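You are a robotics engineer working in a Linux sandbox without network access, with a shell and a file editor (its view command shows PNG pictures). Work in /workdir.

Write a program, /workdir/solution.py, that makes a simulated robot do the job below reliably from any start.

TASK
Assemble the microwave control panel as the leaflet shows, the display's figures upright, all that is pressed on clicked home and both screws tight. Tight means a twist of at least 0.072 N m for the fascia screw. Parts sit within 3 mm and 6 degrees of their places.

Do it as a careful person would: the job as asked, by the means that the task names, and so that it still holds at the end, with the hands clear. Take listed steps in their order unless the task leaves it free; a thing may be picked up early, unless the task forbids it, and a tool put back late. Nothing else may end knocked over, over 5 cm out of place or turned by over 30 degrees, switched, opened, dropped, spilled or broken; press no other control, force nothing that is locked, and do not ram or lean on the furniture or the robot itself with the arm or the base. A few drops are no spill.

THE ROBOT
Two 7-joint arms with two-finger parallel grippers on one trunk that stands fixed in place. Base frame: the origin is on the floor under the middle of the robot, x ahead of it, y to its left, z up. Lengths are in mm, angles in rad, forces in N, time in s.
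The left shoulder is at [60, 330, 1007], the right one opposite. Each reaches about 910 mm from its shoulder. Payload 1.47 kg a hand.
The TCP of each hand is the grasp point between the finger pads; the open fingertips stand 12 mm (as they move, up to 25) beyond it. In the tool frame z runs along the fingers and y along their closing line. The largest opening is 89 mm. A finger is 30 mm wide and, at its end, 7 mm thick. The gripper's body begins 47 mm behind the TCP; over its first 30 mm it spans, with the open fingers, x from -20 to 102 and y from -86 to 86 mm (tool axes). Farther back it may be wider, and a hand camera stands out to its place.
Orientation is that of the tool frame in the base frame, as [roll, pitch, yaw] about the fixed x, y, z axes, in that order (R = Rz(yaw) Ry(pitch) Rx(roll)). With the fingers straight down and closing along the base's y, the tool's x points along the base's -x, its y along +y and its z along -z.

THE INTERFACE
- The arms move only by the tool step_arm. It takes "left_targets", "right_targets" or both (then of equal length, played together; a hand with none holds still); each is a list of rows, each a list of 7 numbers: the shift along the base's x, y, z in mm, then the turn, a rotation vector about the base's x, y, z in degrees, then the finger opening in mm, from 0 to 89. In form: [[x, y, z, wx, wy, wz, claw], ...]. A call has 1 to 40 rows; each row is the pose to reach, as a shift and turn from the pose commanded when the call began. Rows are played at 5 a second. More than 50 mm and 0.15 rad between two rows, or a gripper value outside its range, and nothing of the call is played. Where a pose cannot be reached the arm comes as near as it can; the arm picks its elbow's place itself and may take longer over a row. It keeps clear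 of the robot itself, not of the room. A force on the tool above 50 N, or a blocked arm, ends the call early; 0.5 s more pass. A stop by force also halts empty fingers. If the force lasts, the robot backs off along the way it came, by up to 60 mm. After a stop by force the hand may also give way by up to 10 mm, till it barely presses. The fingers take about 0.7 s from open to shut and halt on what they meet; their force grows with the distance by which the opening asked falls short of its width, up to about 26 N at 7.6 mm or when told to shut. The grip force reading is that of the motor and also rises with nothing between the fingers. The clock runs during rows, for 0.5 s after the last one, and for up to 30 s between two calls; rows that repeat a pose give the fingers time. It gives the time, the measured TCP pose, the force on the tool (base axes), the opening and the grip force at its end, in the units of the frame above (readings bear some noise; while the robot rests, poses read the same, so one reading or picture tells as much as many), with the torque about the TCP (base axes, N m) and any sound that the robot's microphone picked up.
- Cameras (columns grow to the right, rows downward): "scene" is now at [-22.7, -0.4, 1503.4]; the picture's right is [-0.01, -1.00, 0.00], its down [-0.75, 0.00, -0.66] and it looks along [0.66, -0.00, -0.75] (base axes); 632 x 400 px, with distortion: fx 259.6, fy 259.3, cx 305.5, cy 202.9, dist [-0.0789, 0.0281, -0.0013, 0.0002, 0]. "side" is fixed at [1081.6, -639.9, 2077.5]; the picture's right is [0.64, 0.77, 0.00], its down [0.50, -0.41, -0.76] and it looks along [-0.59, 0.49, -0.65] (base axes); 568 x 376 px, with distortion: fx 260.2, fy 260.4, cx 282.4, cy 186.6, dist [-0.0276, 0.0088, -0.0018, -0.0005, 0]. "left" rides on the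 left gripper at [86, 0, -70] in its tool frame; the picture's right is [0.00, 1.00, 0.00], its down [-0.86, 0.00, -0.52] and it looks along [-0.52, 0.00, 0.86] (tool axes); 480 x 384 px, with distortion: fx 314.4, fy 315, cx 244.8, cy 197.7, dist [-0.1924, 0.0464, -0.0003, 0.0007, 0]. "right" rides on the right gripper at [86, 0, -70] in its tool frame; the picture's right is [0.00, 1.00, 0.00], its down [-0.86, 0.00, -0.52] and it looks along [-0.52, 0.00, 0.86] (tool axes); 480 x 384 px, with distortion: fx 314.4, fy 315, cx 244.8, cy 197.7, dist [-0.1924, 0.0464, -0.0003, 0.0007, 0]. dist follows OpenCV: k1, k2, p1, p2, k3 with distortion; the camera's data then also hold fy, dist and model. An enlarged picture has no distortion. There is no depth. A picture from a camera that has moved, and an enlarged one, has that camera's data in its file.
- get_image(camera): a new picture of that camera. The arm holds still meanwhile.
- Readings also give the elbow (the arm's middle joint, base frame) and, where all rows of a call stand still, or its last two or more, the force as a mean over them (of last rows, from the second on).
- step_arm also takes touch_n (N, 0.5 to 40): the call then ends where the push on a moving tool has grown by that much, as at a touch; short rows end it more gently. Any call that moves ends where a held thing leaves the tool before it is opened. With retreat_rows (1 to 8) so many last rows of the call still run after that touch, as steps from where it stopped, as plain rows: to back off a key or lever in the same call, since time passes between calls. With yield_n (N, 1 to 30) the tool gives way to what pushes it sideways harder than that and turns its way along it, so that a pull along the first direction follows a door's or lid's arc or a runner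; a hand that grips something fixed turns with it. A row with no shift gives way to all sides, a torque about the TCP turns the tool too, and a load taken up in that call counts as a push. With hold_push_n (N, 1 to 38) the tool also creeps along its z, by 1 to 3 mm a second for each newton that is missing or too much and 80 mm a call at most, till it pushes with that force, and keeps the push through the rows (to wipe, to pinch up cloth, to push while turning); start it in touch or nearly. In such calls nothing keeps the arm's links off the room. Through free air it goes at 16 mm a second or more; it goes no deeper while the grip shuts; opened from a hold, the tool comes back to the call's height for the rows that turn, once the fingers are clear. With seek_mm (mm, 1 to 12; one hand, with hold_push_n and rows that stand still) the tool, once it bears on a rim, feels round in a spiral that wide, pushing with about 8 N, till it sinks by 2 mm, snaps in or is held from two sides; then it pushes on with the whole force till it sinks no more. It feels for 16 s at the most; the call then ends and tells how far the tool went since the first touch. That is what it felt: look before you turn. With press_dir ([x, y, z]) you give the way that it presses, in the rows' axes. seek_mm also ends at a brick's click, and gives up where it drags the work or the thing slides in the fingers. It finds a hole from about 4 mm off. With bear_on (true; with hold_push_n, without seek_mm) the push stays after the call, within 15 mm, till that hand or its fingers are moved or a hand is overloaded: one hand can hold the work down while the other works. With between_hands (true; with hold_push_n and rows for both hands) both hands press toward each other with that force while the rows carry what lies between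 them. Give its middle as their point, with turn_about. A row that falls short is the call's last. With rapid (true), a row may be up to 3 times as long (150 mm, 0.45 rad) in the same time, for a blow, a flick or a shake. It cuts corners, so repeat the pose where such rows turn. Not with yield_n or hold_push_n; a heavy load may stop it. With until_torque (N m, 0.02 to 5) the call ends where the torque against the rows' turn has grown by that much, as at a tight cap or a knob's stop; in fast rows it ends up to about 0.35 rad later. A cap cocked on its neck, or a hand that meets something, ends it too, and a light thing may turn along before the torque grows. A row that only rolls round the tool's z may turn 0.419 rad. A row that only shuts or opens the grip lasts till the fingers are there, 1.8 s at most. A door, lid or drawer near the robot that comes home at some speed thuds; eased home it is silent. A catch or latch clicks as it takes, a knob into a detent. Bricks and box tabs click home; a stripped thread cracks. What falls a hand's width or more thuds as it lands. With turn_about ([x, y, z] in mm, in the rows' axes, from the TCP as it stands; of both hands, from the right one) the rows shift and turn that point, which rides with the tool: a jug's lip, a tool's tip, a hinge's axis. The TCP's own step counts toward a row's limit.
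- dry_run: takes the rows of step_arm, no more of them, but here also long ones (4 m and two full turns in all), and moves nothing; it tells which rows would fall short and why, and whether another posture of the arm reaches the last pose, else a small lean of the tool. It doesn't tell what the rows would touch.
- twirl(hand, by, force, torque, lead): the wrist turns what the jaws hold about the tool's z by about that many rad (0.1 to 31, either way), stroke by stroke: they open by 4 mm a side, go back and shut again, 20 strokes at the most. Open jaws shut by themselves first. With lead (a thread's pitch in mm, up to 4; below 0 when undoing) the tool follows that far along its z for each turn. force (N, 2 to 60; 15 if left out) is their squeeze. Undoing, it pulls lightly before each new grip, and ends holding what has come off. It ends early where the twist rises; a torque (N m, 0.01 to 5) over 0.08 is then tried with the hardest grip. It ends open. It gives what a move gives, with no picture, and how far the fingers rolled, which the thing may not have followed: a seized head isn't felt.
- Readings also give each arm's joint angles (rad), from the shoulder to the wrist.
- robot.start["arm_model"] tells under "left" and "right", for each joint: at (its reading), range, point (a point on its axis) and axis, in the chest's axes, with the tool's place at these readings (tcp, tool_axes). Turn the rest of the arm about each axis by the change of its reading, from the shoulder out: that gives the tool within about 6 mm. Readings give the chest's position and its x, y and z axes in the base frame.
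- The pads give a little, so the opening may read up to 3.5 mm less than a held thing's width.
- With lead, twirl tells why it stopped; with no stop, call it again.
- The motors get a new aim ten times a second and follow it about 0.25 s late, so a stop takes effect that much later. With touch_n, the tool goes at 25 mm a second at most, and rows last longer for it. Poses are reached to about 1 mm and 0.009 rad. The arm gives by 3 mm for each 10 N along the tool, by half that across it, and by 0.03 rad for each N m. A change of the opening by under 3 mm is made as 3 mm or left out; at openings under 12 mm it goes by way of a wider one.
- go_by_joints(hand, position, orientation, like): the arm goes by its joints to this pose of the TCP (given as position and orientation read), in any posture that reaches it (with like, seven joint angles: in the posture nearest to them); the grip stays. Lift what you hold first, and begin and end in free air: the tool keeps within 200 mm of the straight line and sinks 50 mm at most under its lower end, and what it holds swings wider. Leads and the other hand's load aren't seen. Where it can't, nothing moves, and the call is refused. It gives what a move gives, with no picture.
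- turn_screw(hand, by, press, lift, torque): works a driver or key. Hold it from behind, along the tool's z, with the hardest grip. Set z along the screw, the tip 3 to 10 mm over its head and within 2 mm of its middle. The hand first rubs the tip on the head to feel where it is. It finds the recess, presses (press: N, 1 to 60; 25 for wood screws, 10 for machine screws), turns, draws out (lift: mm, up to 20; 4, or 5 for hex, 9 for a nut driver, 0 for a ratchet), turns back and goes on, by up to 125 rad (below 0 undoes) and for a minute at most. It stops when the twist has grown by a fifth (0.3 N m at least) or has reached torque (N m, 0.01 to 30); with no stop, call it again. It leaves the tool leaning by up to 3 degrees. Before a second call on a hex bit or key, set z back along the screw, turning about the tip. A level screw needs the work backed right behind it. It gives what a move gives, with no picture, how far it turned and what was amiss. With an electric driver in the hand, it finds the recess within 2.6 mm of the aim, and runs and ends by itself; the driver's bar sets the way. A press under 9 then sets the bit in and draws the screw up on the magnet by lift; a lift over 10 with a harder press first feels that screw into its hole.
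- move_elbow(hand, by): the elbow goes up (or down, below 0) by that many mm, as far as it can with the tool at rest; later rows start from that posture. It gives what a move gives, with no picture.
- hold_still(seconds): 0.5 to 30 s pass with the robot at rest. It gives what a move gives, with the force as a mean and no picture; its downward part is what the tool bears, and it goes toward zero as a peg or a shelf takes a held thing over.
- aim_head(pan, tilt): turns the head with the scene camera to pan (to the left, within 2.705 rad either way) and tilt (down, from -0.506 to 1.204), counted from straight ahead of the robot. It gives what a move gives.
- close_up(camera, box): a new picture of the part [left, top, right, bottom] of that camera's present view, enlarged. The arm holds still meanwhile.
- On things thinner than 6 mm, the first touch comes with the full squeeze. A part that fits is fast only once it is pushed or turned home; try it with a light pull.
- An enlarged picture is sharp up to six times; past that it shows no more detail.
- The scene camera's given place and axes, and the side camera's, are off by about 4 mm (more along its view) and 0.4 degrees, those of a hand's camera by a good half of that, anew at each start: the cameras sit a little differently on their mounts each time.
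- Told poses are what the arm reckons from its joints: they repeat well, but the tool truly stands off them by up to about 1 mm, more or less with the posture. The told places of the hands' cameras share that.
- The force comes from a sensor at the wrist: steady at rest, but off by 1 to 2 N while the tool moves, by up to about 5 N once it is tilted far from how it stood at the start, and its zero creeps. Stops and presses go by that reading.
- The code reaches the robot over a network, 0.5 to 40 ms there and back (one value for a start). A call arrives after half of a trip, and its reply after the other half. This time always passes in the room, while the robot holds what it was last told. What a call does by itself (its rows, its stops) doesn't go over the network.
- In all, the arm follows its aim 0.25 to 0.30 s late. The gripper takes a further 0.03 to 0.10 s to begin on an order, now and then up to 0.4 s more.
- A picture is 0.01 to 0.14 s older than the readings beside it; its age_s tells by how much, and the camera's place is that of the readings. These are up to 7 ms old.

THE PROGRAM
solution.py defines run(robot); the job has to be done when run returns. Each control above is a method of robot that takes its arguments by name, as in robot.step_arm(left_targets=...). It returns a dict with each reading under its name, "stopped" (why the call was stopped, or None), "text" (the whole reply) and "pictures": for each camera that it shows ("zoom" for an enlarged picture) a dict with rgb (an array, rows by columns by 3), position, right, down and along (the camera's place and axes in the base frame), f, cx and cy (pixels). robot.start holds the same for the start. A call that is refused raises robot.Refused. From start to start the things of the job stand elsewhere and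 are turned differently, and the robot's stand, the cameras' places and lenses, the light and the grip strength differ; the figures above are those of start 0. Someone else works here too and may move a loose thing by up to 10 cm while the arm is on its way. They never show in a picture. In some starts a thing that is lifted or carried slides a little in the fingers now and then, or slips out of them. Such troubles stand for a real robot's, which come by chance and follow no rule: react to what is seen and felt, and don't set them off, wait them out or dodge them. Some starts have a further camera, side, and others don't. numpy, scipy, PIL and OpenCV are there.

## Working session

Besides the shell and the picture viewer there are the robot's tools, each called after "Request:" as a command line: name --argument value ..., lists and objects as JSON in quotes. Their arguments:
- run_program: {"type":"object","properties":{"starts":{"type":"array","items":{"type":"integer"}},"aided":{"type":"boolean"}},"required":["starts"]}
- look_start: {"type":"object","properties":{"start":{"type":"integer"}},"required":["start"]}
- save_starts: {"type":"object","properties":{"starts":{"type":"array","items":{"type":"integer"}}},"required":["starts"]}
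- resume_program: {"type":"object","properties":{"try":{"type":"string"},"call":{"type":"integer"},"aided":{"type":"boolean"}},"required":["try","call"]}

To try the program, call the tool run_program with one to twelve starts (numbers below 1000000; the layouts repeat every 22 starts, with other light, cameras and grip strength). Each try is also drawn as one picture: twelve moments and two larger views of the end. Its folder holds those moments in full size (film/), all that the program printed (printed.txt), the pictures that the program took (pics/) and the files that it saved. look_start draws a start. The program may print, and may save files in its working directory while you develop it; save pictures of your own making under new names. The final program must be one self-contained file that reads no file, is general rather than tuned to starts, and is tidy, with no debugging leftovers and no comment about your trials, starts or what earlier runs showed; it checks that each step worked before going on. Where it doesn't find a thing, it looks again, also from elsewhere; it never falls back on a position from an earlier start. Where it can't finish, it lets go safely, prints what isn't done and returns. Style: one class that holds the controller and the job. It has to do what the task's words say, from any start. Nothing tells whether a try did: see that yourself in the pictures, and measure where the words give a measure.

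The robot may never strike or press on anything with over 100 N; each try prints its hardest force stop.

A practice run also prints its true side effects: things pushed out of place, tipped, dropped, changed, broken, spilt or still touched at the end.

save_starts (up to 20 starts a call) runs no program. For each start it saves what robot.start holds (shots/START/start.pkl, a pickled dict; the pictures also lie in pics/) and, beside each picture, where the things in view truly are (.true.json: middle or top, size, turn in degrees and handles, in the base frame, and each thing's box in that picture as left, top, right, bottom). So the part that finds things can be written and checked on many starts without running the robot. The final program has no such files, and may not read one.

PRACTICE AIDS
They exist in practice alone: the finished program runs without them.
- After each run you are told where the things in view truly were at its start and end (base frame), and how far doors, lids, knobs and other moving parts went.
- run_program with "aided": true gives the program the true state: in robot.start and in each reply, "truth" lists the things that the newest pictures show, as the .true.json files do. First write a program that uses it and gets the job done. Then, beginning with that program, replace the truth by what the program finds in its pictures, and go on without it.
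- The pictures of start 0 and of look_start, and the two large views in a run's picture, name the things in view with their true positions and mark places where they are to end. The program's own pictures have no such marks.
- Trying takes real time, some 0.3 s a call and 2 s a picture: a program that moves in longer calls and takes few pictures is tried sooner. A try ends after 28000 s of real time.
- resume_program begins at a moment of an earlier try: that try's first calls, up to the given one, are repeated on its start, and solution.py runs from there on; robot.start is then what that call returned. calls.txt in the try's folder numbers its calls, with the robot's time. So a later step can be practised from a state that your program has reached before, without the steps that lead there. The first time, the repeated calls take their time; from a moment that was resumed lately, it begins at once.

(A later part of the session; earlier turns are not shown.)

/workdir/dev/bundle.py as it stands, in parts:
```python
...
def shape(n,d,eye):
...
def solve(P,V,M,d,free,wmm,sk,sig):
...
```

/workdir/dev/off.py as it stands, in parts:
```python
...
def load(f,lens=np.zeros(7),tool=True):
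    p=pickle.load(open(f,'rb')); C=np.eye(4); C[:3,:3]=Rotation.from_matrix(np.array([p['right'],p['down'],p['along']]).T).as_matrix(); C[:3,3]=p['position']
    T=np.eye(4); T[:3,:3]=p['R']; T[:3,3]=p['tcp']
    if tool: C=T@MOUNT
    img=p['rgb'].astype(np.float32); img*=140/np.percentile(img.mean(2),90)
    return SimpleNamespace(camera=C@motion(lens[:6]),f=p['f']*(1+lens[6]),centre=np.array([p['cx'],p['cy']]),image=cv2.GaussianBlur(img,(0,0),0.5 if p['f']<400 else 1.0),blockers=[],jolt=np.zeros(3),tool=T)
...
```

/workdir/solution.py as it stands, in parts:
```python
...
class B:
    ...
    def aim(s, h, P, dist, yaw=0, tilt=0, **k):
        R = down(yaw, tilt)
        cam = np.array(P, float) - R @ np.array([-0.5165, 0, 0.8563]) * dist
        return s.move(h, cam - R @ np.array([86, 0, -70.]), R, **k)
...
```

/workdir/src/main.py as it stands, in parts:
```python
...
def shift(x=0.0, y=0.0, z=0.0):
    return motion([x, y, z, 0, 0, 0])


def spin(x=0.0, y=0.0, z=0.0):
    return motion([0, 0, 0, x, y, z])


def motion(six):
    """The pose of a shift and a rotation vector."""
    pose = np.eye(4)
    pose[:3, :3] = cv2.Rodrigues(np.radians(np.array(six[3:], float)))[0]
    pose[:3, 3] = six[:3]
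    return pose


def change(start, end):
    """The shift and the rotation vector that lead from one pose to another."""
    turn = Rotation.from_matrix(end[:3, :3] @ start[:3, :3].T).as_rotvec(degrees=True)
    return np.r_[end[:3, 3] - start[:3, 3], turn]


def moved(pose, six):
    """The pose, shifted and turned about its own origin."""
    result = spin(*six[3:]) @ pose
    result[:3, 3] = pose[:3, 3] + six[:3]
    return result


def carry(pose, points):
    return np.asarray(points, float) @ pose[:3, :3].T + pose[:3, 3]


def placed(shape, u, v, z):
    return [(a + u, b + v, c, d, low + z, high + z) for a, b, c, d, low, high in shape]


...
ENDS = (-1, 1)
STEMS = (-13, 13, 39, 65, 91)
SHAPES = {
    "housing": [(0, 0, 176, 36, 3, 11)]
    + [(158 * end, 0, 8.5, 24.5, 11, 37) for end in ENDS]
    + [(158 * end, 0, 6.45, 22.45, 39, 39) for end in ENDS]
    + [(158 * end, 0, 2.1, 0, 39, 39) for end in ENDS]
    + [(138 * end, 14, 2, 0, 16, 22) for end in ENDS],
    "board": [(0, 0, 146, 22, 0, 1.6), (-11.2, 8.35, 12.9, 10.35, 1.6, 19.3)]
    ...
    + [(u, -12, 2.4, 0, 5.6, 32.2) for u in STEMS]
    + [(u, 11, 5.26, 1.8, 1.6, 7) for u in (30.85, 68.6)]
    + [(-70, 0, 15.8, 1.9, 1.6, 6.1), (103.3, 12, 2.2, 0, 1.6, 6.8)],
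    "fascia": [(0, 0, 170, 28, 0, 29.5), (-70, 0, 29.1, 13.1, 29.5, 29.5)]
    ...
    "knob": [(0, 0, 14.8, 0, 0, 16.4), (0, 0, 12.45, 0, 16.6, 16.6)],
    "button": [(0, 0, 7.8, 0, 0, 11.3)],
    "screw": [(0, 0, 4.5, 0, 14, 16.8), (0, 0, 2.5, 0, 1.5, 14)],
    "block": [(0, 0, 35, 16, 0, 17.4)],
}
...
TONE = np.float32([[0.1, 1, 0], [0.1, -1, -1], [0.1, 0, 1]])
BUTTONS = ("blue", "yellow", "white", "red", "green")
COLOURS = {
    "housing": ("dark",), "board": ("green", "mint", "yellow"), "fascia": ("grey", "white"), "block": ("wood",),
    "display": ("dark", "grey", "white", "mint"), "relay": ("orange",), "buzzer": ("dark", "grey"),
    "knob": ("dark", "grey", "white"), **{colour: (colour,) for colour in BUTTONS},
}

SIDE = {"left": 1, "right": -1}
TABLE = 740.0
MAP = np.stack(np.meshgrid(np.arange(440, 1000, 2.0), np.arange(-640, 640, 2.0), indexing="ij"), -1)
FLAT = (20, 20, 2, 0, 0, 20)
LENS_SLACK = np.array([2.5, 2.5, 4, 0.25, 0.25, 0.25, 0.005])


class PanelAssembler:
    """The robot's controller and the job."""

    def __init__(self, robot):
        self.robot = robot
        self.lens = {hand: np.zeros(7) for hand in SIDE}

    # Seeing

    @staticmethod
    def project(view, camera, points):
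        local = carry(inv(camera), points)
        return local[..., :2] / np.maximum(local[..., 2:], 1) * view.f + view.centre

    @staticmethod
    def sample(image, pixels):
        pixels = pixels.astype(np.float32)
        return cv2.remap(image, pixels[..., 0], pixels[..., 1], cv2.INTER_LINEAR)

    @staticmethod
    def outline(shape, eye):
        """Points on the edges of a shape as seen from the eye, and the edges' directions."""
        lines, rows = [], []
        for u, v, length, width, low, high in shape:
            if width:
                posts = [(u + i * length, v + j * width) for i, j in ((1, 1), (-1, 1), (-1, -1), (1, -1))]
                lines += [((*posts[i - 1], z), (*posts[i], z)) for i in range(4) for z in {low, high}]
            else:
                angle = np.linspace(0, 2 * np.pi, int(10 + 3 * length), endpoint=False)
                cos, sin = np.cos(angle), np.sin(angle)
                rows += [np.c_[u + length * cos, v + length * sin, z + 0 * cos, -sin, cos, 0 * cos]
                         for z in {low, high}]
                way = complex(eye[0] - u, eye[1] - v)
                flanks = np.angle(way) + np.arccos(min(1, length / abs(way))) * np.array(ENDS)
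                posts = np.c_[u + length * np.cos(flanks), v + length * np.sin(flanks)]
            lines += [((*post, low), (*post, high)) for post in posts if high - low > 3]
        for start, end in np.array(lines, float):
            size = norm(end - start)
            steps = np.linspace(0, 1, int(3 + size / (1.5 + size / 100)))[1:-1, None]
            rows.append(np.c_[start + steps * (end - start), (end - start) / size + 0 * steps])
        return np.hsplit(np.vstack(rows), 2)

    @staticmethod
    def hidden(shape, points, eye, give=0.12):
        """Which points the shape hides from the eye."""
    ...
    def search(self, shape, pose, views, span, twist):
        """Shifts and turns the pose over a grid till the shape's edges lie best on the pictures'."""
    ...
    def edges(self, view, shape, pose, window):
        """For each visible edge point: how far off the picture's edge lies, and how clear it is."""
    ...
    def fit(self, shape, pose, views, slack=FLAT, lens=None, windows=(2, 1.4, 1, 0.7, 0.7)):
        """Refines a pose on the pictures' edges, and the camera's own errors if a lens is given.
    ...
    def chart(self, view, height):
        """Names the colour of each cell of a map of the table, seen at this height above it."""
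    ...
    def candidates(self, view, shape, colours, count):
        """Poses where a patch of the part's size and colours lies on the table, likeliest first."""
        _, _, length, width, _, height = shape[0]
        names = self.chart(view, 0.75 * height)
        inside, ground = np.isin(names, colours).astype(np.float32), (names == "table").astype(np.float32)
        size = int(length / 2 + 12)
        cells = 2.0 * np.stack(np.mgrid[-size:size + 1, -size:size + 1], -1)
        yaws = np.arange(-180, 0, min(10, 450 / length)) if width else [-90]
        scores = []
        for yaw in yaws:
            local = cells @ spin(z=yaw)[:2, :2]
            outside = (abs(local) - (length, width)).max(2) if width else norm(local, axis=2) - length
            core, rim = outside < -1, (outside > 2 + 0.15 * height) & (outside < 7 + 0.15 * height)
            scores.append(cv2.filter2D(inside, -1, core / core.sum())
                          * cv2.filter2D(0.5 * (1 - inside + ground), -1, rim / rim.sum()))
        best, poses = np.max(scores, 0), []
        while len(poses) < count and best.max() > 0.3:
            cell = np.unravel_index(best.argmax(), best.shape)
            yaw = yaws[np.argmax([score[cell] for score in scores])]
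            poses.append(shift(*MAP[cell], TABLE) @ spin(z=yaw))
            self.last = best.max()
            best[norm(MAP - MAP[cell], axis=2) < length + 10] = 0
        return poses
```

```bash
cd /workdir; grep -l "goal" runs/*/printed.txt; cat $(grep -l "goal" runs/*/printed.txt | head -1) | head -30; cat runs/026_start2/printed.txt | cut -c1-220
```

```text
runs/009_start2/printed.txt
runs/010_start2/printed.txt
runs/018_start2/printed.txt
board reach 619.7111659974139 510.56239869354226 goal z 787.0020168949437
[ 0.18  0.55 -0.5   0.08  0.2  -0.04]
down [725.4  32.7 782.7] F [-0.3, 0.0, 0.2] T [0.01, -0.04, 0.0] op 31.5 0.0 ["left joints allow a turn about the tool's z of: [3.84, -0.873]"]
grip [725.5  32.5 783.1] F [-0.3, -0.1, 0.4] T [0.02, -0.04, 0.01] op 26.0 28.3 ["left joints allow a turn about the tool's z of: [3.84, -0.873]"]
up [725.9  32.2 843.6] F [-0.3, -0.3, -1.6] T [0.04, -0.07, 0.02] op 26.0 28.1 ["left joints allow a turn about the tool's z of: [3.84, -2.618]"]
Traceback (most recent call last):
  File "solution.py", line 173, in run
    carry('board', [718.55, 21.13, 751.5], -86.73, [-11.2, 12, 7], 26, 10, B0, hy, 6)
    ~~~~~^^^^^^^^^^^^^^^^^^^^^^^^^^^^^^^^^^^^^^^^^^^^^^^^^^^^^^^^^^^^^^^^^^^^^^^^^^^^
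  File "solution.py", line 163, in carry
    glide(b, h, q + [0, 0, 60], S); b.move(h, q + [0, 0, 20], S, v=15); print(fine(b, h, q + [0, 0, 20], S))
                                                                              ~~~~^^^^^^^^^^^^^^^^^^^^^^^^^
  File "solution.py", line 148, in fine
    b.step(h, [[*d, *w, b.claw[h]]])
    ~~~~~~^^^^^^^^^^^^^^^^^^^^^^^^^^
  File "solution.py", line 22, in step
    return s.take(s.r.step_arm(**{h + '_targets': [[float(v) for v in r] for r in rows]}, **k))
                  ~~~~~~~~~~~~^^^^^^^^^^^^^^^^^^^^^^^^^^^^^^^^^^^^^^^^^^^^^^^^^^^^^^^^^^^^^^^^
Refused: row 1 steps farther than a row can; nothing moved
grip [ 654.6 -211.2  770.2] F [-0.2, 0.2, 0.5] T [-0.04, -0.02, 0.0] op 15.6 27.9 
hover [581.1 -30.9 826.4] F [-0.1, 0.0, 1.2] T [0.03, -0.03, -0.02] op 15.6 28.1 
[581.11 -30.67 811.55]
touch [581.2 -30.6 817.6] F [-0.1, 0.1, 0.5] T [-0.01, -0.02, 0.0] op 15.6 27.6 ["stopped in row 8 (right hand): the force on the tool changed by as much as was asked; the commanded pose now lies on the row's line, as fa
   HEARD snap 406.9
8 [581.2 -30.1 812.6] F [-0.2, 0.2, 7.1] T [0.0, -0.08, 0.01] op 15.6 28.1 ['heard: snap']
16 [580.9 -30.2 812.4] F [-1.2, -0.7, 16.4] T [-0.03, 0.03, 0.01] op 15.6 28.4 
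28 [581.  -29.6 808.2] F [-0.1, -0.1, 28.2] T [-0.06, 0.11, 0.02] op 15.6 28.0 
2 [579.9 -29.9 808.4] F [0.3, 0.3, 2.9] T [-0.07, 0.06, 0.0] op 15.6 27.9 
grip [677.2 345.1 769.3] F [-0.8, -0.4, 0.5] T [0.07, -0.12, 0.01] op 29.7 27.8 
hover [616.5 157.  824.7] F [-0.6, -0.9, 0.5] T [0.14, -0.1, 0.01] op 29.7 27.4 
[616.1  156.53 811.1 ]
touch [616.2 156.  817.7] F [-0.6, -1.1, 0.2] T [0.04, -0.06, 0.0] op 29.7 27.9 ["stopped in row 8 (left hand): the force on the tool changed by as much as was asked; the commanded pose now lies on the row's line, as far
8 [616.5 156.1 813.6] F [-0.9, -0.7, 7.4] T [0.08, -0.03, 0.0] op 29.7 28.4 
16 [616.5 156.1 813.3] F [-2.3, -0.4, 16.8] T [0.08, -0.01, 0.01] op 29.7 27.8 
   HEARD snap 442.3
28 [616.6 155.7 808.6] F [-0.6, -0.3, 27.7] T [0.14, 0.02, -0.01] op 29.7 27.6 ['heard: snap']
2 [615.3 155.7 808.7] F [-0.7, 0.3, 3.5] T [0.11, 0.01, -0.03] op 29.7 28.0 
```

```bash
cd /workdir; cat runs/018_start2/printed.txt | head -26; grep -h "stopped in row" runs/026_start2/printed.txt | head -1; grep -rh "commanded pose" runs/*/printed.txt | sed 's/.*stopped/stopped/' | sort | uniq -c | sort -rn | cut -c1-420 | head -5
```

```text
goal [ 601.2 -105.   824.4] told [ 601.5 -104.5  824.2]
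  + 1.6 1.6 1.6 1.6 1.6 1.6 1.6 1.6 1.6 2.6 2.6 2.6 2.6 2.6 2.6 2.6 2.6 2.6 2.6 3.8 3.8 3.8
  - 3.8 3.8 3.8 3.8 2.5 2.6 2.6 2.6 2.6 2.6 2.6 2.6 2.6 2.6 1.4 1.5 1.5 1.5 1.5 1.5 1.5 1.5
  + 5.0 5.0 5.0 5.0 5.0 5.8 5.8 5.8 5.8 5.8 5.8 5.8 5.8 5.8 5.8 7.0 6.9 6.9 6.9 6.9 6.9 6.9
  - 6.9 6.9 6.9 6.9 6.9 6.9 6.9 6.9 5.8 5.9 5.9 5.9 5.9 5.9 5.9 5.9 5.9 5.9 5.0 5.1 5.0 5.0
  dn -0.1 0.0 -6.3 | 0.0 -0.2 0.3 | 0.2 0.3 -6.4 | -0.5 0.0 -0.1 | 0.3 0.2 -5.8 | 0.0 0.1 0.2
goal [ 581.2 -157.7  892.8] told [ 581.1 -158.3  892.4]
  + 1.2 1.2 1.2 1.2 2.0 2.0 2.0 2.0 2.0 2.0 2.0 2.0 2.0 2.0 3.3 3.3 3.3 3.3 3.3 3.3 3.3 3.3
  - 3.3 3.3 3.3 3.3 3.3 3.3 3.3 3.3 3.3 3.3 2.2 2.2 2.2 2.2 2.2 2.2 2.2 2.2 2.2 2.2 1.1 1.1
  + 2.1 2.1 2.1 3.1 2.9 2.9 2.9 2.9 2.9 2.9 2.9 2.9 2.9 4.1 3.9 3.9 3.9 3.9 3.9 3.9 3.9 3.9
  - 3.9 3.9 3.9 3.9 3.9 3.9 3.9 3.9 3.9 3.9 3.9 2.7 2.9 2.9 2.9 2.9 2.9 2.9 2.9 2.9 2.9 1.5
  dn 0.1 -0.7 -5.9 | -0.4 0.3 -0.3 | 0.1 0.4 -6.3 | -0.4 0.0 0.2 | 0.2 0.1 -5.9 | -0.4 0.3 0.3
goal [ 605.  -197.2  885.4] told [ 605.1 -197.8  885.3]
  + 5.0 5.0 5.0 5.0 5.0 5.9 6.0 6.0 6.0 6.0 6.0 6.0 6.0 6.0 6.0 6.9 6.9 6.9 6.9 6.9 6.9 6.9
  - 6.9 6.9 6.9 6.9 6.9 6.9 6.9 6.9 5.9 5.9 5.9 5.9 5.9 5.9 5.9 5.9 5.9 5.9 5.9 5.0 5.0 5.0
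  + 2.3 3.3 3.3 3.3 3.3 3.3 3.3 3.3 3.3 3.3 3.3 4.2 4.6 4.6 4.6 4.6 4.6 4.6 4.6 4.6 4.6 4.6
  - 4.6 4.6 4.6 4.6 4.6 4.6 4.6 4.6 4.6 4.6 4.6 3.9 3.3 3.3 3.3 3.3 3.3 3.3 3.3 3.3 3.3 2.3
  dn 0.1 -0.4 -5.7 | 0.0 -0.4 0.0 | -0.1 0.0 -6.3 | -0.6 -0.4 0.1 | 0.1 -0.1 -5.9 | -0.3 0.0 -0.4
goal [ 583.  -121.2  840.3] told [ 583.5 -122.1  840. ]
  + 3.0 3.1 3.1 3.1 3.1 3.1 4.0 4.0 4.0 4.0 4.0 4.0 4.0 4.0 4.0 4.0 4.9 4.9 4.9 4.9 4.9 4.9
  - 4.9 4.9 4.9 4.9 4.9 4.9 4.9 4.1 4.1 4.1 4.1 4.1 4.1 4.1 4.1 4.1 4.1 3.0 3.0 3.0 3.0 3.0
  + 8.6 8.6 8.6 8.6 9.6 9.5 9.5 9.5 9.5 9.5 9.5 9.5 9.5 9.5 0.7 0.8 0.8 0.8 0.8 0.7 0.8 0.7
  - 0.7 0.8 0.7 0.7 0.8 0.7 0.7 0.8 0.8 9.7 9.8 9.8 9.8 9.8 9.8 9.8 9.8 9.8 8.9 8.8 8.8 8.8
  dn 0.2 0.1 -6.1 | 0.3 -0.1 -0.2 | 0.0 0.0 -6.3 | 0.0 0.0 0.3 | -0.1 0.1 -5.9 | -0.4 -0.2 0.2
touch [581.2 -30.6 817.6] F [-0.1, 0.1, 0.5] T [-0.01, -0.02, 0.0] op 15.6 27.6 ["stopped in row 8 (right hand): the force on the tool changed by as much as was asked; the commanded pose now lies on the row's line, as far along as t"]
      4 stopped in row 10 (left hand): the force on the tool changed by as much as was asked; the commanded pose now lies on the row's line, as far along as t"]
      3 stopped in row 7 (left hand): the force on the tool changed by as much as was asked; the commanded pose now lies on the row's line, as far along as th"]
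      3 stopped in row 6 (left hand): the force on the tool changed by as much as was asked; the commanded pose now lies on the row's line, as far along as the tool got []
      2 stopped in row 7 (left hand): the force on the tool changed by as much as was asked; the commanded pose now lies on the row's line, as far along as the tool got []
      1 stopped in row 8 (right hand): the force on the tool changed by as much as was asked; the commanded pose now lies on the row's line, as far along as t"]
```

```bash
cd /workdir; python3 - <<'E'
s=open('src/main.py').read()
s=s.replace("(0, 0, 176, 36, 3, 11)","(0, 0, 176, 36, 3.3, 10.9)").replace("8.5, 24.5, 11, 37)","8.5, 24.5, 12, 36.3)").replace("22.45, 39, 39)","22.5, 39.2, 39.2)").replace("2.1, 0, 39, 39)","2.15, 0, 39.2, 39.2)").replace("14, 2, 0, 16, 22)","14, 2.1, 0, 16.3, 23)")
s=s.replace("(u, 11, 5.26, 1.8, 1.6, 7)","(u, 11, 5.3, 1.8, 1.6, 6.6)").replace("2.2, 0, 1.6, 6.8)","2.2, 0, 1.6, 6.6)").replace("(0, 0, 7.8, 0, 0, 11.3)","(0, 0, 7.65, 0, 0, 11.45)").replace("(0, 0, 4.5, 0, 14, 16.8)","(0, 0, 4.4, 0, 14, 16.8)").replace("(0, 0, 35, 16, 0, 17.4)","(0, 0, 35, 16, 1.4, 17.3)")
s=s.replace("            self.last = best.max()\n","")
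a=s.index('BUTTONS = ('); b=s.index('    # Seeing')
s=s[:a]+'''BUTTONS = ("blue", "yellow", "white", "red", "green")


def kind(shape, colours, side, *, handle=0, floor=3.0, stands=0.0, symmetry=360, home=None):
    """A kind of part: where it is looked for first, which block the fingers take and how far above
    that block's foot they end, how high it stands, and the turn that leaves it the same."""
    return SimpleNamespace(shape=SHAPES[shape], colours=colours, side=side, handle=SHAPES[shape][handle],
                           floor=floor, stands=stands, symmetry=symmetry)


KINDS = {
    "housing": kind("housing", ("dark",), 0),
    "board": kind("board", ("green", "mint", "yellow"), 0, handle=1, floor=5.5, stands=10),
    "fascia": kind("fascia", ("grey", "white"), 0),
    "block": kind("block", ("wood",), -1, symmetry=180),
    "screw": kind("screw", (), -1, floor=-3.2, stands=8, symmetry=15),
    "display": kind("display", ("dark", "grey", "white", "mint"), 1),
    "relay": kind("relay", ("orange",), 1, symmetry=180),
    "buzzer": kind("buzzer", ("dark", "grey"), 1, symmetry=15),
    "knob": kind("knob", ("dark", "grey", "white"), 1, symmetry=15),
    **{colour + " button": kind("button", (colour,), -1, symmetry=15) for colour in BUTTONS},
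}

# Where the parts belong, in the housing's frame.
BOARD_SEAT = (0, 0, 16)
BOARD_PARTS = [("display", (-70, 0, 17.6)), ("buzzer", (103.3, 12, 17.6)),
               ("relay", (30.85, 11, 17.6)), ("relay", (68.6, 11, 17.6))]
FASCIA_SEAT = (0, 0, 12)
FASCIA_TOP = 41.5
SCREW_SEATS = {"left": (-158, 0, 32.3), "right": (158, 0, 32.3)}
BUTTON_SEATS = [(u, -12, 43) for u in STEMS]
KNOB_SEATS = [(126 * end, 0, 43.7) for end in ENDS]

SIDE = {"left": 1, "right": -1}
TABLE = 740.0
CRUISE = 885.0
REACH = 640.0
FINGERS_DOWN = spin(z=90) @ spin(x=180)
LOOKOUTS = [("left", 570, 320), ("left", 570, 30), ("right", 570, -250),
            ("right", 640, -60), ("left", 660, 220), ("right", 660, -330), ("left", 520, 420)]
MAP = np.stack(np.meshgrid(np.arange(440, 1000, 2.0), np.arange(-640, 640, 2.0), indexing="ij"), -1)
FLAT = (20, 20, 2, 0, 0, 20)
LENS_SLACK = np.array([2.5, 2.5, 4, 0.25, 0.25, 0.25, 0.005])
TRIES = 5


class PanelAssembler:
    """The robot's controller and the job. A step that did not work raises RuntimeError."""

    def __init__(self, robot):
        self.robot, self.state = robot, dict(robot.start)
        self.aim = {hand: self.pose(hand) for hand in SIDE}
        self.claw = {hand: min(89.0, self.state[hand + "_opening"]) for hand in SIDE}
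        self.optics = {hand: robot.start["pictures"][hand] for hand in SIDE}
        self.mount = {}
        for hand, picture in self.optics.items():
            camera = shift(*picture["position"])
            camera[:3, :3] = Rotation.from_matrix(
                np.c_[picture["right"], picture["down"], picture["along"]]).as_matrix()
            self.mount[hand] = inv(self.aim[hand]) @ camera
        self.lens = {hand: np.zeros(7) for hand in SIDE}
        self.clicks = 0
        self.held = {}
        self.panel = None

    # Moving

    def call(self, control, **arguments):
        reply = getattr(self.robot, control)(**arguments)
        self.state.update(reply)
        self.clicks += any(sound in str(reply.get("heard")) for sound in ("snap", "click"))
        return reply

    def pose(self, hand):
        pose = shift(*self.state[hand + "_position"])
        pose[:3, :3] = Rotation.from_euler("xyz", self.state[hand + "_orientation"]).as_matrix()
        return pose

    def force(self, hand):
        return np.array(self.state[hand + "_ft_force"], float)

    def play(self, paths, **options):
        """Plays a list of poses for each hand and returns why it stopped early, if it did."""
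        rows = {hand + "_targets": [[*change(self.aim[hand], pose).tolist(), float(self.claw[hand])] for pose in path]
                for hand, path in paths.items()}
        stopped = self.call("step_arm", **rows, **options)["stopped"]
        for hand, path in paths.items():
            astray = norm(change(path[-1], self.pose(hand))[:3]) > 8
            self.aim[hand] = self.pose(hand) if stopped or astray or "hold_push_n" in options else path[-1]
        return stopped

    @staticmethod
    def way(start, end, step, count=1):
        """Poses on the straight way between two, at most a step apart."""
        six = change(start, end)
        count = max(count, int(np.ceil(max(norm(six[:3]) / step, norm(six[3:]) / 8))))
        return [moved(start, six * index / count) for index in range(1, count + 1)]

    def glide(self, hand, goal, step=30, **options):
        return self.play({hand: self.way(self.aim[hand], goal, step)}, **options)

    def rise(self, hand, height, step=15):
        self.glide(hand, shift(z=height) @ self.aim[hand], step)

    def grip(self, hand, opening):
        self.claw[hand] = min(opening, 89)
        self.play({hand: [self.aim[hand]] * 2})
        return self.state[hand + "_opening"]

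    def push(self, hand, force):
        """Presses down with this force, giving way sideways, and eases off again."""
        for newtons in (force, 2):
            self.play({hand: [self.aim[hand]] * 12}, hold_push_n=newtons, yield_n=1, press_dir=[0, 0, -1])

    @staticmethod
    def stretch(hand, pose):
        """How far the wrist's centre is from the shoulder with the tool at this pose."""
        arm = carry(pose, (0, 0, -247)) - (60, 330 * SIDE[hand], 1007)
        along = arm @ pose[:3, 2]
        return np.hypot(along, norm(arm - along * pose[:3, 2]) - 76)

    @staticmethod
    def twist(hand, pose):
        """How far the hand's camera is turned from facing away from the shoulder."""
        arm = complex(pose[0, 3] - 60, pose[1, 3] - 330 * SIDE[hand])
        return np.angle(complex(-pose[1, 1], pose[0, 1]) / arm, deg=True)

    def reachable(self, hand, pose):
        return abs(self.twist(hand, pose)) < 125 and all(
            self.stretch(hand, shift(z=height) @ pose) < REACH for height in (0, 45))

    def overhead(self, hand, pose):
        """The pose raised to a height fit for travel, and drawn in as far as the arm needs."""
        pose = shift(z=max(0, CRUISE - pose[2, 3])) @ pose
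        while self.stretch(hand, pose) > REACH:
            inward = (60, 330 * SIDE[hand]) - pose[:2, 3]
            pose = shift(*4 * inward / norm(inward)) @ pose
        return pose

    def posture(self, hand, goal):
        """Joint angles that reach the pose with the elbow up."""
        model = self.robot.start["arm_model"][hand]
        limits = np.array(model["range"]) + (0.12, -0.12)
        home = shift(*model["tcp"])
        home[:3, :3] = Rotation.from_matrix(np.array(model["tool_axes"]).T).as_matrix()
        bearing = np.arctan2(goal[1, 3] - 330 * SIDE[hand], goal[0, 3] - 60)
        angles = np.array([-bearing, 0.5, 0, 1.5, 0, 1.0, np.radians(self.twist(hand, goal))])
        for _ in range(60):
            link, points, axes = shift(*self.state["chest position"]), [], []
            for point, axis, turn in zip(np.array(model["point"]), np.array(model["axis"]), angles - model["at"]):
                points.append(carry(link, point)), axes.append(link[:3, :3] @ axis)
                link = link @ shift(*point) @ spin(*np.degrees(turn) * axis) @ shift(*-point)
            error = change(link @ home, goal) * (1, 1, 1, 3.5, 3.5, 3.5)
            if norm(error) < 0.1:
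                break
            slopes = np.c_[np.cross(axes, carry(link, home[:3, 3]) - points), 200 * np.array(axes)].T
            step = slopes.T @ np.linalg.solve(slopes @ slopes.T + 25 * np.eye(6), error)
            angles = np.clip(angles + step * min(1, 0.3 / abs(step).max()), *limits.T)
        return angles.tolist()

    def swing(self, hand, goal):
        """Takes the hand to the place over the goal, high above everything on the table."""
        if self.aim[hand][2, 3] < CRUISE - 5:
            self.glide(hand, self.overhead(hand, self.aim[hand]))
        goal = self.overhead(hand, goal)
        if abs(change(self.aim[hand], goal)).max() < 0.1:
            return
        stopped = self.call("go_by_joints", hand=hand, position=goal[:3, 3].tolist(), like=self.posture(hand, goal),
                            orientation=Rotation.from_matrix(goal[:3, :3]).as_euler("xyz").tolist())["stopped"]
        self.aim[hand] = self.pose(hand) if stopped else goal
        if stopped:
            raise RuntimeError(f"the {hand} arm stopped on its way: {stopped}")

    def park(self, hand):
        self.swing(hand, shift(430, 480 * SIDE[hand], 1000) @ spin(x=180))

    def travel(self, hand, goal):
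        self.park("right" if hand == "left" else "left")
        self.swing(hand, goal)

'''+s[b:]
s=s.replace('''    # Seeing

''','''    # Seeing

    def look(self, hand, focus=None, radius=None):
        """A picture without distortion of a ball around the focus, or of all that the camera sees."""
        optics, lens = self.optics[hand], self.lens[hand]
        size = np.array(optics["rgb"].shape[1::-1], float)
        middle = half = size / 2
        if focus is not None:
            local = carry(inv(self.pose(hand) @ self.mount[hand]), focus)
            slope = local[:2] / local[2]
            bend = 1 + optics["dist"][0] * (slope @ slope) + optics["dist"][1] * (slope @ slope) ** 2
            half = size * np.clip(radius * optics["f"] / local[2] / size[1], 1 / 12, 1 / 2)
            middle = np.clip(optics["f"] * bend * slope + (optics["cx"], optics["cy"]), half, size - half)
        picture = self.call("close_up", camera=hand, box=np.r_[middle - half, middle + half].tolist())["pictures"]["zoom"]
        image = picture["rgb"].astype(np.float32)
        image *= 140 / np.percentile(image.mean(2), 90)
        tool, gap = self.pose(hand), self.state[hand + "_opening"] / 2
        blockers = [([(0, (gap + 7) * end, 15, 7, -47, self.fingertips(2 * gap)) for end in ENDS], tool)]
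        if hand in self.held:
            blockers.append((self.held[hand].kind.shape, tool @ self.held[hand].in_hand))
        return SimpleNamespace(image=cv2.GaussianBlur(image, (0, 0), 0.5 if half[0] > 150 else 1.0), tool=tool,
                               camera=tool @ self.mount[hand] @ motion(lens[:6]), f=picture["f"] * (1 + lens[6]),
                               centre=np.array([picture["cx"], picture["cy"]]), blockers=blockers, jolt=np.zeros(3))

    def facing(self, hand, focus, distance, axes):
        """The pose with these axes from which the hand's camera looks at the focus."""
        camera = axes @ self.mount[hand]
        return shift(*(focus - distance * camera[:3, 2] - camera[:3, 3])) @ axes

''')
s+='''
    def is_upright(self, view, pose):
        """Whether the display's figures read along u: the two noughts hold more ink than the 12."""
        cells = np.dstack([*np.mgrid[-22:22.1:0.5, -8:8.1:0.5], np.full((89, 33), SHAPES["display"][0][5])])
        colour = self.sample(view.image, self.project(view, view.camera, carry(pose, cells)))
        green = colour[..., 1] - colour[..., 0]
        ink = np.maximum(green - np.percentile(green, 55), 0).sum(1)
        return ink[47:].sum() / (ink[:42].sum() + 1e-6)

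    # Finding

    def find(self, name):
        """Looks for a part from one lookout after another, and maps the free room around it."""
        kind = KINDS[name]
        _, _, length, width, _, height = kind.shape[0]
        for hand, x, y in sorted(LOOKOUTS[:3], key=lambda spot: abs(spot[2] - 300 * kind.side)) + LOOKOUTS[3:]:
            self.travel(hand, self.facing(hand, np.array([x, y, TABLE]), 480, spin(y=-36) @ spin(x=180)))
            if self.claw[hand] < 89:
                self.grip(hand, 89)
            overview = self.look(hand)
            guesses = self.candidates(overview, kind.shape, kind.colours, 6)
            for guess in [guess for guess in guesses if not self.on_panel(guess)][:3]:
                guess = shift(z=kind.stands) @ guess
                view = self.look(hand, carry(guess, (0, 0, height / 2)), 25 + 0.9 * length)
                turns = (0, 180) if length > 100 else (0,)
                span, twist = (22, 3) if length > 100 else (11, min(45, 400 / length) * bool(width))
                pose, quality = max((self.match(kind.shape, guess @ spin(z=turn), [view], span, twist, (20, 20, 0, 0, 0, 20))
                                     for turn in turns), key=lambda result: result[1])
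                if quality < 0.45:
                    continue
                if name == "display":
                    ratio = self.is_upright(view, pose)
                    if 0.93 < ratio < 1.07:
                        continue
                    pose = pose @ spin(z=180 * (ratio < 1))
                return SimpleNamespace(name=name, kind=kind, pose=pose, shape=kind.shape, offset=np.eye(4),
                                       room=self.room(overview, kind.shape, pose))
        raise RuntimeError(f"the {name} is nowhere to be seen")

    def on_panel(self, pose):
        return self.panel is not None and (abs(carry(inv(self.panel.pose), pose[:3, 3])[:2]) < (176, 36)).all()

    def room(self, view, shape, pose):
        """How far each cell of the map is from anything but bare table and this part."""
        _, _, length, width, _, height = shape[0]
        local = (MAP - pose[:2, 3]) @ pose[:2, :2]
        outside = (abs(local) - (length, width)).max(2) if width else norm(local, axis=2) - length
        free = (self.chart(view, 12) == "table") | (outside < 3 + 0.3 * height)
        return 2 * cv2.distanceTransform(cv2.medianBlur(free.astype(np.uint8), 3), cv2.DIST_L2, 5)

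    def locate(self, hand, shape, pose, hover, focus, radius, slack=FLAT):
        """Measures a thing from two sides on the way to the hovering pose."""
        self.swing(hand, hover @ spin(z=np.copysign(70, self.twist(hand, hover))))
        views = [self.look(hand, focus, radius)]
        if self.glide(hand, hover):
            raise RuntimeError("the hand did not get to its place")
        views.append(self.look(hand, focus, radius))
        pose, quality = self.match(shape, pose, views, 8, 3 * bool(shape[0][3]), slack)
        if quality < 0.4:
            raise RuntimeError("it is not where it was seen")
        return pose

    def calibrate(self, hand):
        """Learns how the hand's camera sits by looking at the housing's end from many sides."""
        side, views = SIDE[hand], []
        focus = carry(self.panel.pose, (-145 * side, 0, 25))
        for yaw, lean, distance in ((-90, (0, 0), 125), (0, (0, -25), 135), (0, (25 * side, 0), 135),
                                    (90, (0, 0), 125), (70, (0, 0), 230), (-70, (0, 0), 230)):
            self.travel(hand, shift(*focus) @ spin(*lean) @ spin(z=yaw) @ spin(x=180) @ shift(z=-distance))
            views.append(self.look(hand, focus, 46))
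        pose = self.search(self.panel.shape, self.panel.pose, views, 10, 3)
        for view in views:
            view.jolt = (pose - self.search(self.panel.shape, pose, [view], 7, 0))[:3, 3] @ view.camera[:3, :3]
        lens = self.lens[hand].copy()
        pose, quality = self.fit(self.panel.shape, pose, views, FLAT, lens)
        if quality < 0.62:
            raise RuntimeError(f"the {hand} camera's pictures of the housing do not agree")
        self.lens[hand], self.panel.pose = lens, pose

    # Planning a grip

    @staticmethod
    def fingertips(opening):
        """How far the fingertips stand beyond the grasp point."""
        return np.interp(opening, (0, 12, 20, 30, 45, 60, 75, 89), (24.2, 24.8, 25, 24.8, 23.3, 21.2, 17.5, 12))

    def finger_points(self, span, play):
        """Points on the lower fingers, in the tool's frame, opened by this much on each side."""
        return np.array([(x * min(1, 0.87 + back / 45), end * (span / 2 + y * (play + (7 if back < 10 else 14))),
                          self.fingertips(span) - back)
                         for x in np.linspace(-15, 15, 9) for y in (0, 0.25, 0.5, 0.75, 1) for end in ENDS
                         for back in (0, 5, 10, 15, 21, 28, 36)])

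    @staticmethod
    def clearance(shape, points):
        """The least distance from the points to the shape's blocks."""
        least = 50.0
        for u, v, length, width, low, high in shape:
            flat = points[:, :2] - (u, v)
            flat = abs(flat) - (length, width) if width else norm(flat, axis=1)[:, None] - length
            gaps = np.c_[flat, np.maximum(low - points[:, 2], points[:, 2] - high)]
            least = min(least, (norm(np.maximum(gaps, 0), axis=1) + np.minimum(gaps.max(1), 0)).min())
        return least

    def grips(self, kind):
        """All ways to hold a part, as (cost, tool's pose in the part's frame, width), cheapest first."""
        u, v, length, width, low, high = kind.handle
        ways = []
        for turn, tilt, offset in product(range(0, 360, 90 if width else 15), range(0, 46, 4), (0, 4, 8)):
            span = 2 * (width if width and turn % 180 else length)
            height = kind.floor + 13 * np.sin(np.radians(tilt))
            if height - offset * np.tan(np.radians(tilt)) < 0.6 * (high - low) - 2.2:
                tip = shift(u, v, low) @ spin(z=turn) @ shift(0, offset, height) @ spin(x=tilt)
                ways.append((0.15 * (tilt + offset), tip @ FINGERS_DOWN @ shift(z=-self.fingertips(span)), span))
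        return sorted(ways, key=lambda way: way[0])

    def plan(self, part, goal, fitting=True):
        """The best hand and grip for taking the part to the goal, or None."""
        best = SimpleNamespace(cost=np.inf)
        around = [block for block in part.kind.shape if block != part.kind.handle and block[2] > 1.5 and block[5] > block[4]]
        around = around if part.name == "board" else []
        for (cost, grip, span), hand in product(self.grips(part.kind), SIDE):
            if cost >= best.cost:
                break
            if not self.reachable(hand, goal @ grip):
                continue
            fingers = carry(grip, self.finger_points(span, 3))
            gap = self.clearance(around, fingers)
            if fitting:
                gap = min(gap, self.clearance(self.panel.shape, carry(inv(self.panel.pose) @ goal, fingers)))
            cost += max(0, 2.5 - gap) ** 2 + abs(self.twist(hand, goal @ grip)) / 60
            if gap < 0 or cost >= best.cost:
                continue
            for turn in range(0, 360, part.kind.symmetry):
                offset = part.offset @ spin(z=turn)
                tool = part.pose @ offset @ grip
                if self.reachable(hand, tool):
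                    cells = (carry(tool, self.finger_points(span, 5))[:, :2] - MAP[0, 0]) / 2
                    room = self.sample(part.room, cells[None, :, ::-1])
                    total = cost + 40 * np.clip(1 - room / 6, 0, 1).mean() + abs(self.twist(hand, tool)) / 60
                    if total < best.cost:
                        best = SimpleNamespace(cost=total, hand=hand, grip=grip, span=span, offset=offset, gap=gap)
        return best if np.isfinite(best.cost) else None

    # Handling

    def pick(self, part, plan):
        hand, size = plan.hand, part.shape[0][2]
        hover = shift(z=45) @ part.pose @ plan.offset @ plan.grip
        self.park("right" if hand == "left" else "left")
        self.grip(hand, plan.span + 10)
        focus = carry(part.pose @ plan.offset, (0, 0, 12))
        part.pose = self.locate(hand, part.shape, part.pose, hover, focus, 22 + 0.7 * size)
        part.origin = part.pose @ plan.offset
        goal = part.origin @ plan.grip
        above = shift(z=40) @ goal
        if self.play({hand: self.way(self.aim[hand], above, 10) + self.way(above, goal, 5)}, touch_n=4):
            raise RuntimeError(f"the fingers met something over the {part.name}")
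        if abs(self.grip(hand, 0) - plan.span) > 2.5:
            raise RuntimeError(f"the fingers did not get the {part.name}")
        part.in_hand, part.span = inv(self.pose(hand)) @ part.origin, plan.span
        self.held[hand] = part
        self.measure_held(hand)
        self.rise(hand, 45)

    def measure_held(self, hand):
        """Measures how the part sits in the fingers."""
        part = self.held[hand]
        _, _, size, width, _, height = part.kind.shape[0]
        view = self.look(hand, carry(self.pose(hand) @ part.in_hand, (0, 0, height / 2)), 14 + 0.8 * size)
        view.blockers.pop()
        pose, quality = self.match(part.kind.shape, view.tool @ part.in_hand, [view], 3, 2 * bool(width),
                                   (2, 2, 0.3, 0.3, 0.3, 2 * bool(width)))
        if quality < 0.3:
            raise RuntimeError(f"the {part.name} does not sit right in the fingers")
        part.in_hand = inv(view.tool) @ pose

    def release(self, hand):
        self.grip(hand, self.held.pop(hand).span + 6)

    def lower(self, hand, goal, start):
        """Lets the held part down from a height over the goal till it bears. Returns its height then."""
        above = shift(z=start) @ goal
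        if not self.play({hand: self.way(self.aim[hand], shift(z=self.aim[hand][2, 3] - goal[2, 3]) @ goal, 10)
                          + self.way(shift(z=self.aim[hand][2, 3] - goal[2, 3]) @ goal, above, 5)}, touch_n=4):
            self.glide(hand, shift(z=-2.5) @ goal, 1.5, touch_n=3)
        return self.pose(hand)[2, 3] - goal[2, 3]

    def align(self, hand, seat):
        """Brings the held part over its seat and returns the tool's pose that puts it there."""
        part = self.held[hand]
        hover = self.panel.pose @ shift(*seat[:2], max(64, seat[2] + 25)) @ inv(part.in_hand)
        self.panel.pose = self.locate(hand, self.panel.shape, self.panel.pose, hover,
                                      carry(self.panel.pose, seat), 50 if part.name != "board" else 200)
        self.measure_held(hand)
        return self.panel.pose @ shift(*seat) @ inv(part.in_hand)

    def fetch(self, name, seat):
        """Finds a part and picks it up so that it can be fitted. Returns the hand that holds it."""
        part = self.find_screw() if name == "screw" else self.find(name)
        plan = self.plan(part, self.panel.pose @ shift(*seat))
        if plan is None:
            raise RuntimeError(f"the {name} is out of reach")
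        self.pick(part, plan)
        return plan.hand

    def find_screw(self):
        part = self.find("block")
        end = self.screws.pop()
        part.name, part.kind, part.offset = "screw", KINDS["screw"], shift(18 * end, 0, 8)
        part.shape = part.shape + [b for e in self.screws + [end] for b in placed(SHAPES["screw"], 18 * e, 0, 8)]
        return part

    def add(self, name, seat):
        self.panel.shape = self.panel.shape + placed(KINDS[name].shape, *seat)

    # The steps

    def survey(self):
        self.panel = self.find("housing")
        for hand in ("right", "left"):
            self.calibrate(hand)

    def lay(self, name, seat):
        """Lays a part that needs no force into its seat."""
        hand = self.fetch(name, seat)
        for _ in range(TRIES):
            if self.lower(hand, self.align(hand, seat), 14) < 2.5:
                self.release(hand)
                self.rise(hand, 40)
                return self.add(name, seat)
            self.rise(hand, 30)
        raise RuntimeError(f"the {name} does not go into its seat")

    def press_on(self, name, seat):
        """Presses a part onto its peg till it clicks."""
        hand = self.fetch(name, seat)
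        for _ in range(TRIES):
            goal, clicks = self.align(hand, seat), self.clicks
            self.lower(hand, goal, 12)
            self.push(hand, 15)
            if self.clicks > clicks or self.pose(hand)[2, 3] - goal[2, 3] < 4:
                break
            self.rise(hand, 30)
        else:
            raise RuntimeError(f"the {name} does not go onto its peg")
        self.release(hand)
        self.rise(hand, 36)
        if self.clicks == clicks:
            self.grip(hand, 0)
            axes = shift(*-goal[:3, 3]) @ goal
            top = carry(self.panel.pose, seat) + (0, 0, KINDS[name].shape[-1][5])
            corner = 13 * min(1, axes[2, 0] * 10)
            self.lower(hand, shift(*top) @ axes @ shift(corner, 0, -self.fingertips(0)), 10)
            self.push(hand, 34)
            self.rise(hand, 20)
        if self.clicks == clicks:
            raise RuntimeError(f"the {name} did not click")
        self.add(name, seat)

    def run(self):
        self.screws = [-1, 1]
        self.survey()
        self.lay("board", BOARD_SEAT)
        for name, seat in BOARD_PARTS:
            self.press_on(name, seat)


def run(robot):
    PanelAssembler(robot).run()
'''
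open('src/main.py','w').write(s)
E
cat > dev/debug.py <<'E'


import pickle, traceback, time as _time
np.set_printoptions(precision=2, suppress=True, linewidth=200)
def _f(v): return '[' + ' '.join(f'{x:.1f}' for x in np.ravel(v)) + ']'
def _p(T): return f'{_f(T[:3, 3])}@{np.degrees(np.arctan2(T[1, 0], T[0, 0])):.1f}'
class Dev(PanelAssembler):
    def __init__(s, robot):
        s.file = open('log.txt', 'w'); s.n = 0; s.calls = CALLS0; s.depth = 0; s.truth = []; s.t0 = _time.time()
        super().__init__(robot)
    def log(s, *a): print(f"{s.calls:4d} {s.state['t']:6.1f}", *a, file=s.file, flush=True)
    def call(s, control, **k):
        s.calls += 1
        r = super().call(control, **k)
        if r.get('truth'): s.truth = r['truth']
        if r.get('heard'): s.log('      HEARD', r['heard'])
        if r.get('stopped') and 'changed by as much' not in r['stopped']: s.log('      STOP', control, r['stopped'][:200])
        if control == 'twirl': s.log('      twirl', k, r.get('fingers rolled'), r.get('strokes'), r.get('stopped'))
        return r
    def overlay(s, view, shape, pose):
        cam, P, N, g, c = s.edges(view, shape, pose, 0.7); im = np.clip(view.image[:, :, ::-1] * 1.3, 0, 255).astype(np.uint8).copy()
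        for q, gi, ci in zip(s.project(view, cam, P), g, c): cv2.circle(im, tuple((q * 16).astype(int)), 16, (0, 255, 0) if abs(gi) < .35 and ci > .5 else (0, 0, 255) if ci > .5 else (255, 128, 0), -1, cv2.LINE_AA, 4)
        return im
    def match(s, shape, pose, views, *a, **k):
        p, q = super().match(shape, pose, views, *a, **k); s.n += 1
        who = traceback.extract_stack()[-2].name
        s.log(f'    m{s.n:03d} {who} q={q:.2f}', _p(p), 'd', _f(change(pose, p)))
        cv2.imwrite(f'm{s.n:03d}.jpg', np.hstack([s.overlay(v, shape, p) for v in views[:3]]))
        if KEEP: pickle.dump((shape, pose, [SimpleNamespace(**{**vars(v), 'image': v.image.astype(np.float16)}) for v in views], a, k, s.truth), open(f'm{s.n:03d}.pkl', 'wb'))
        return p, q
    def checkpoint(s, tag):
        pickle.dump({k: v for k, v in vars(s).items() if k not in ('robot', 'file', 'optics', 'state') and not callable(v)} | {'optics': s.optics}, open(f'cp{s.calls}.pkl', 'wb')); s.log('CHECKPOINT', tag)
def _wrap(name, show):
    def f(s, *a, **k):
        try: r = getattr(PanelAssembler, name)(s, *a, **k)
        except Exception as e:
            s.log('  FAIL', name, repr(e)[:200]); raise
        t = show(s, r, *a)
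        if t is not None: s.log(' ', name, t)
        return r
    if hasattr(PanelAssembler, name): setattr(Dev, name, f)
def _tilt(T): return np.degrees(np.arccos(np.clip(-T[2, 2], -1, 1)))
_wrap('calibrate', lambda s, r, h: f'{h} {s.lens[h] * [1, 1, 1, 1, 1, 1, 100]} {_p(s.panel.pose)}')
_wrap('find', lambda s, r, n, *a: f'{n} {_p(r.pose)}')
_wrap('is_upright', lambda s, r, *a: r)
_wrap('plan', lambda s, r, part, goal, *a: r and f'{r.hand} cost {r.cost:.1f} gap {r.gap:.1f} tilt {_tilt(r.grip):.0f} grip {_p(r.grip)} twist {s.twist(r.hand, part.pose @ r.offset @ r.grip):.0f}/{s.twist(r.hand, goal @ r.grip):.0f}')
_wrap('lower', lambda s, r, h, goal, *a: f'{r:.1f} err {_f(change(goal, s.pose(h)))} F {_f(s.force(h))}')
_wrap('push', lambda s, r, h, f: f'{f} {_f(s.pose(h)[:3, 3])} F {_f(s.force(h))}')
_wrap('grip', lambda s, r, h, o: f"{r} {s.state[h + '_grip_force']}" if o == 0 else None)
for _n in ('survey', 'lay', 'press_on', 'fit_fascia', 'tighten'): _wrap(_n, lambda s, r, *a, _n=_n: s.checkpoint(f'{_n} {a} real {_time.time() - s.t0:.0f}'))
def restore(robot, path):
    d = Dev(robot); vars(d).update(pickle.load(open(path, 'rb'))); d.t0 = _time.time(); return d
KEEP = False; CALLS0 = 0
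def run(robot):
    Dev(robot).run()
E
cat > dev/build.sh <<'E'
#!/bin/bash
cd /workdir; cat src/main.py dev/debug.py "$@" > solution.py; python3 -c "import ast;ast.parse(open('solution.py').read())"
E
chmod +x dev/build.sh; dev/build.sh; python3 - <<'E'
import sys,pickle; sys.path.insert(0,'/workdir/src')
from main import *
np.set_printoptions(precision=2,suppress=True,linewidth=170)
class R: start=pickle.load(open('/workdir/shots/2/start.pkl','rb'))
A=PanelAssembler(R); print(A.mount['left'],A.mount['right'][:3,3]); print(FINGERS_DOWN)
for yaw in (0,60,-90):
    T=shift(600,330,900)@spin(z=yaw)@spin(x=180); print(yaw,A.twist('left',T),np.array(A.posture('left',T)), A.twist('left',T@spin(z=70)))
T=shift(600,30,900)@spin(x=180); print(A.twist('left',T),np.array(A.posture('left',T)),np.array(A.posture('right',T)))
E
```

```text
[[  0.    -0.86  -0.52  85.03]
 [  1.     0.     0.     0.25]
 [ -0.    -0.52   0.86 -70.29]
 [  0.     0.     0.     1.  ]] [ 84.76  -0.09 -72.37]
[[ 0.  1.  0.  0.]
 [ 1. -0. -0.  0.]
 [ 0.  0. -1.  0.]
 [ 0.  0.  0.  1.]]
0 0.0 [-0.    0.3   0.    1.86  0.    0.98 -0.  ] -70.0
60 59.99999999999999 [-0.    0.3   0.    1.86  0.    0.98  1.05] -10.000000000000002
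-90 -90.0 [-0.    0.3   0.    1.86  0.    0.98 -1.57] -160.0
29.054604099077146 [ 0.51  0.56 -0.    1.47  0.    1.12  0.51] [ 0.34  0.72  0.38  1.26 -0.26  1.22  0.72]
```

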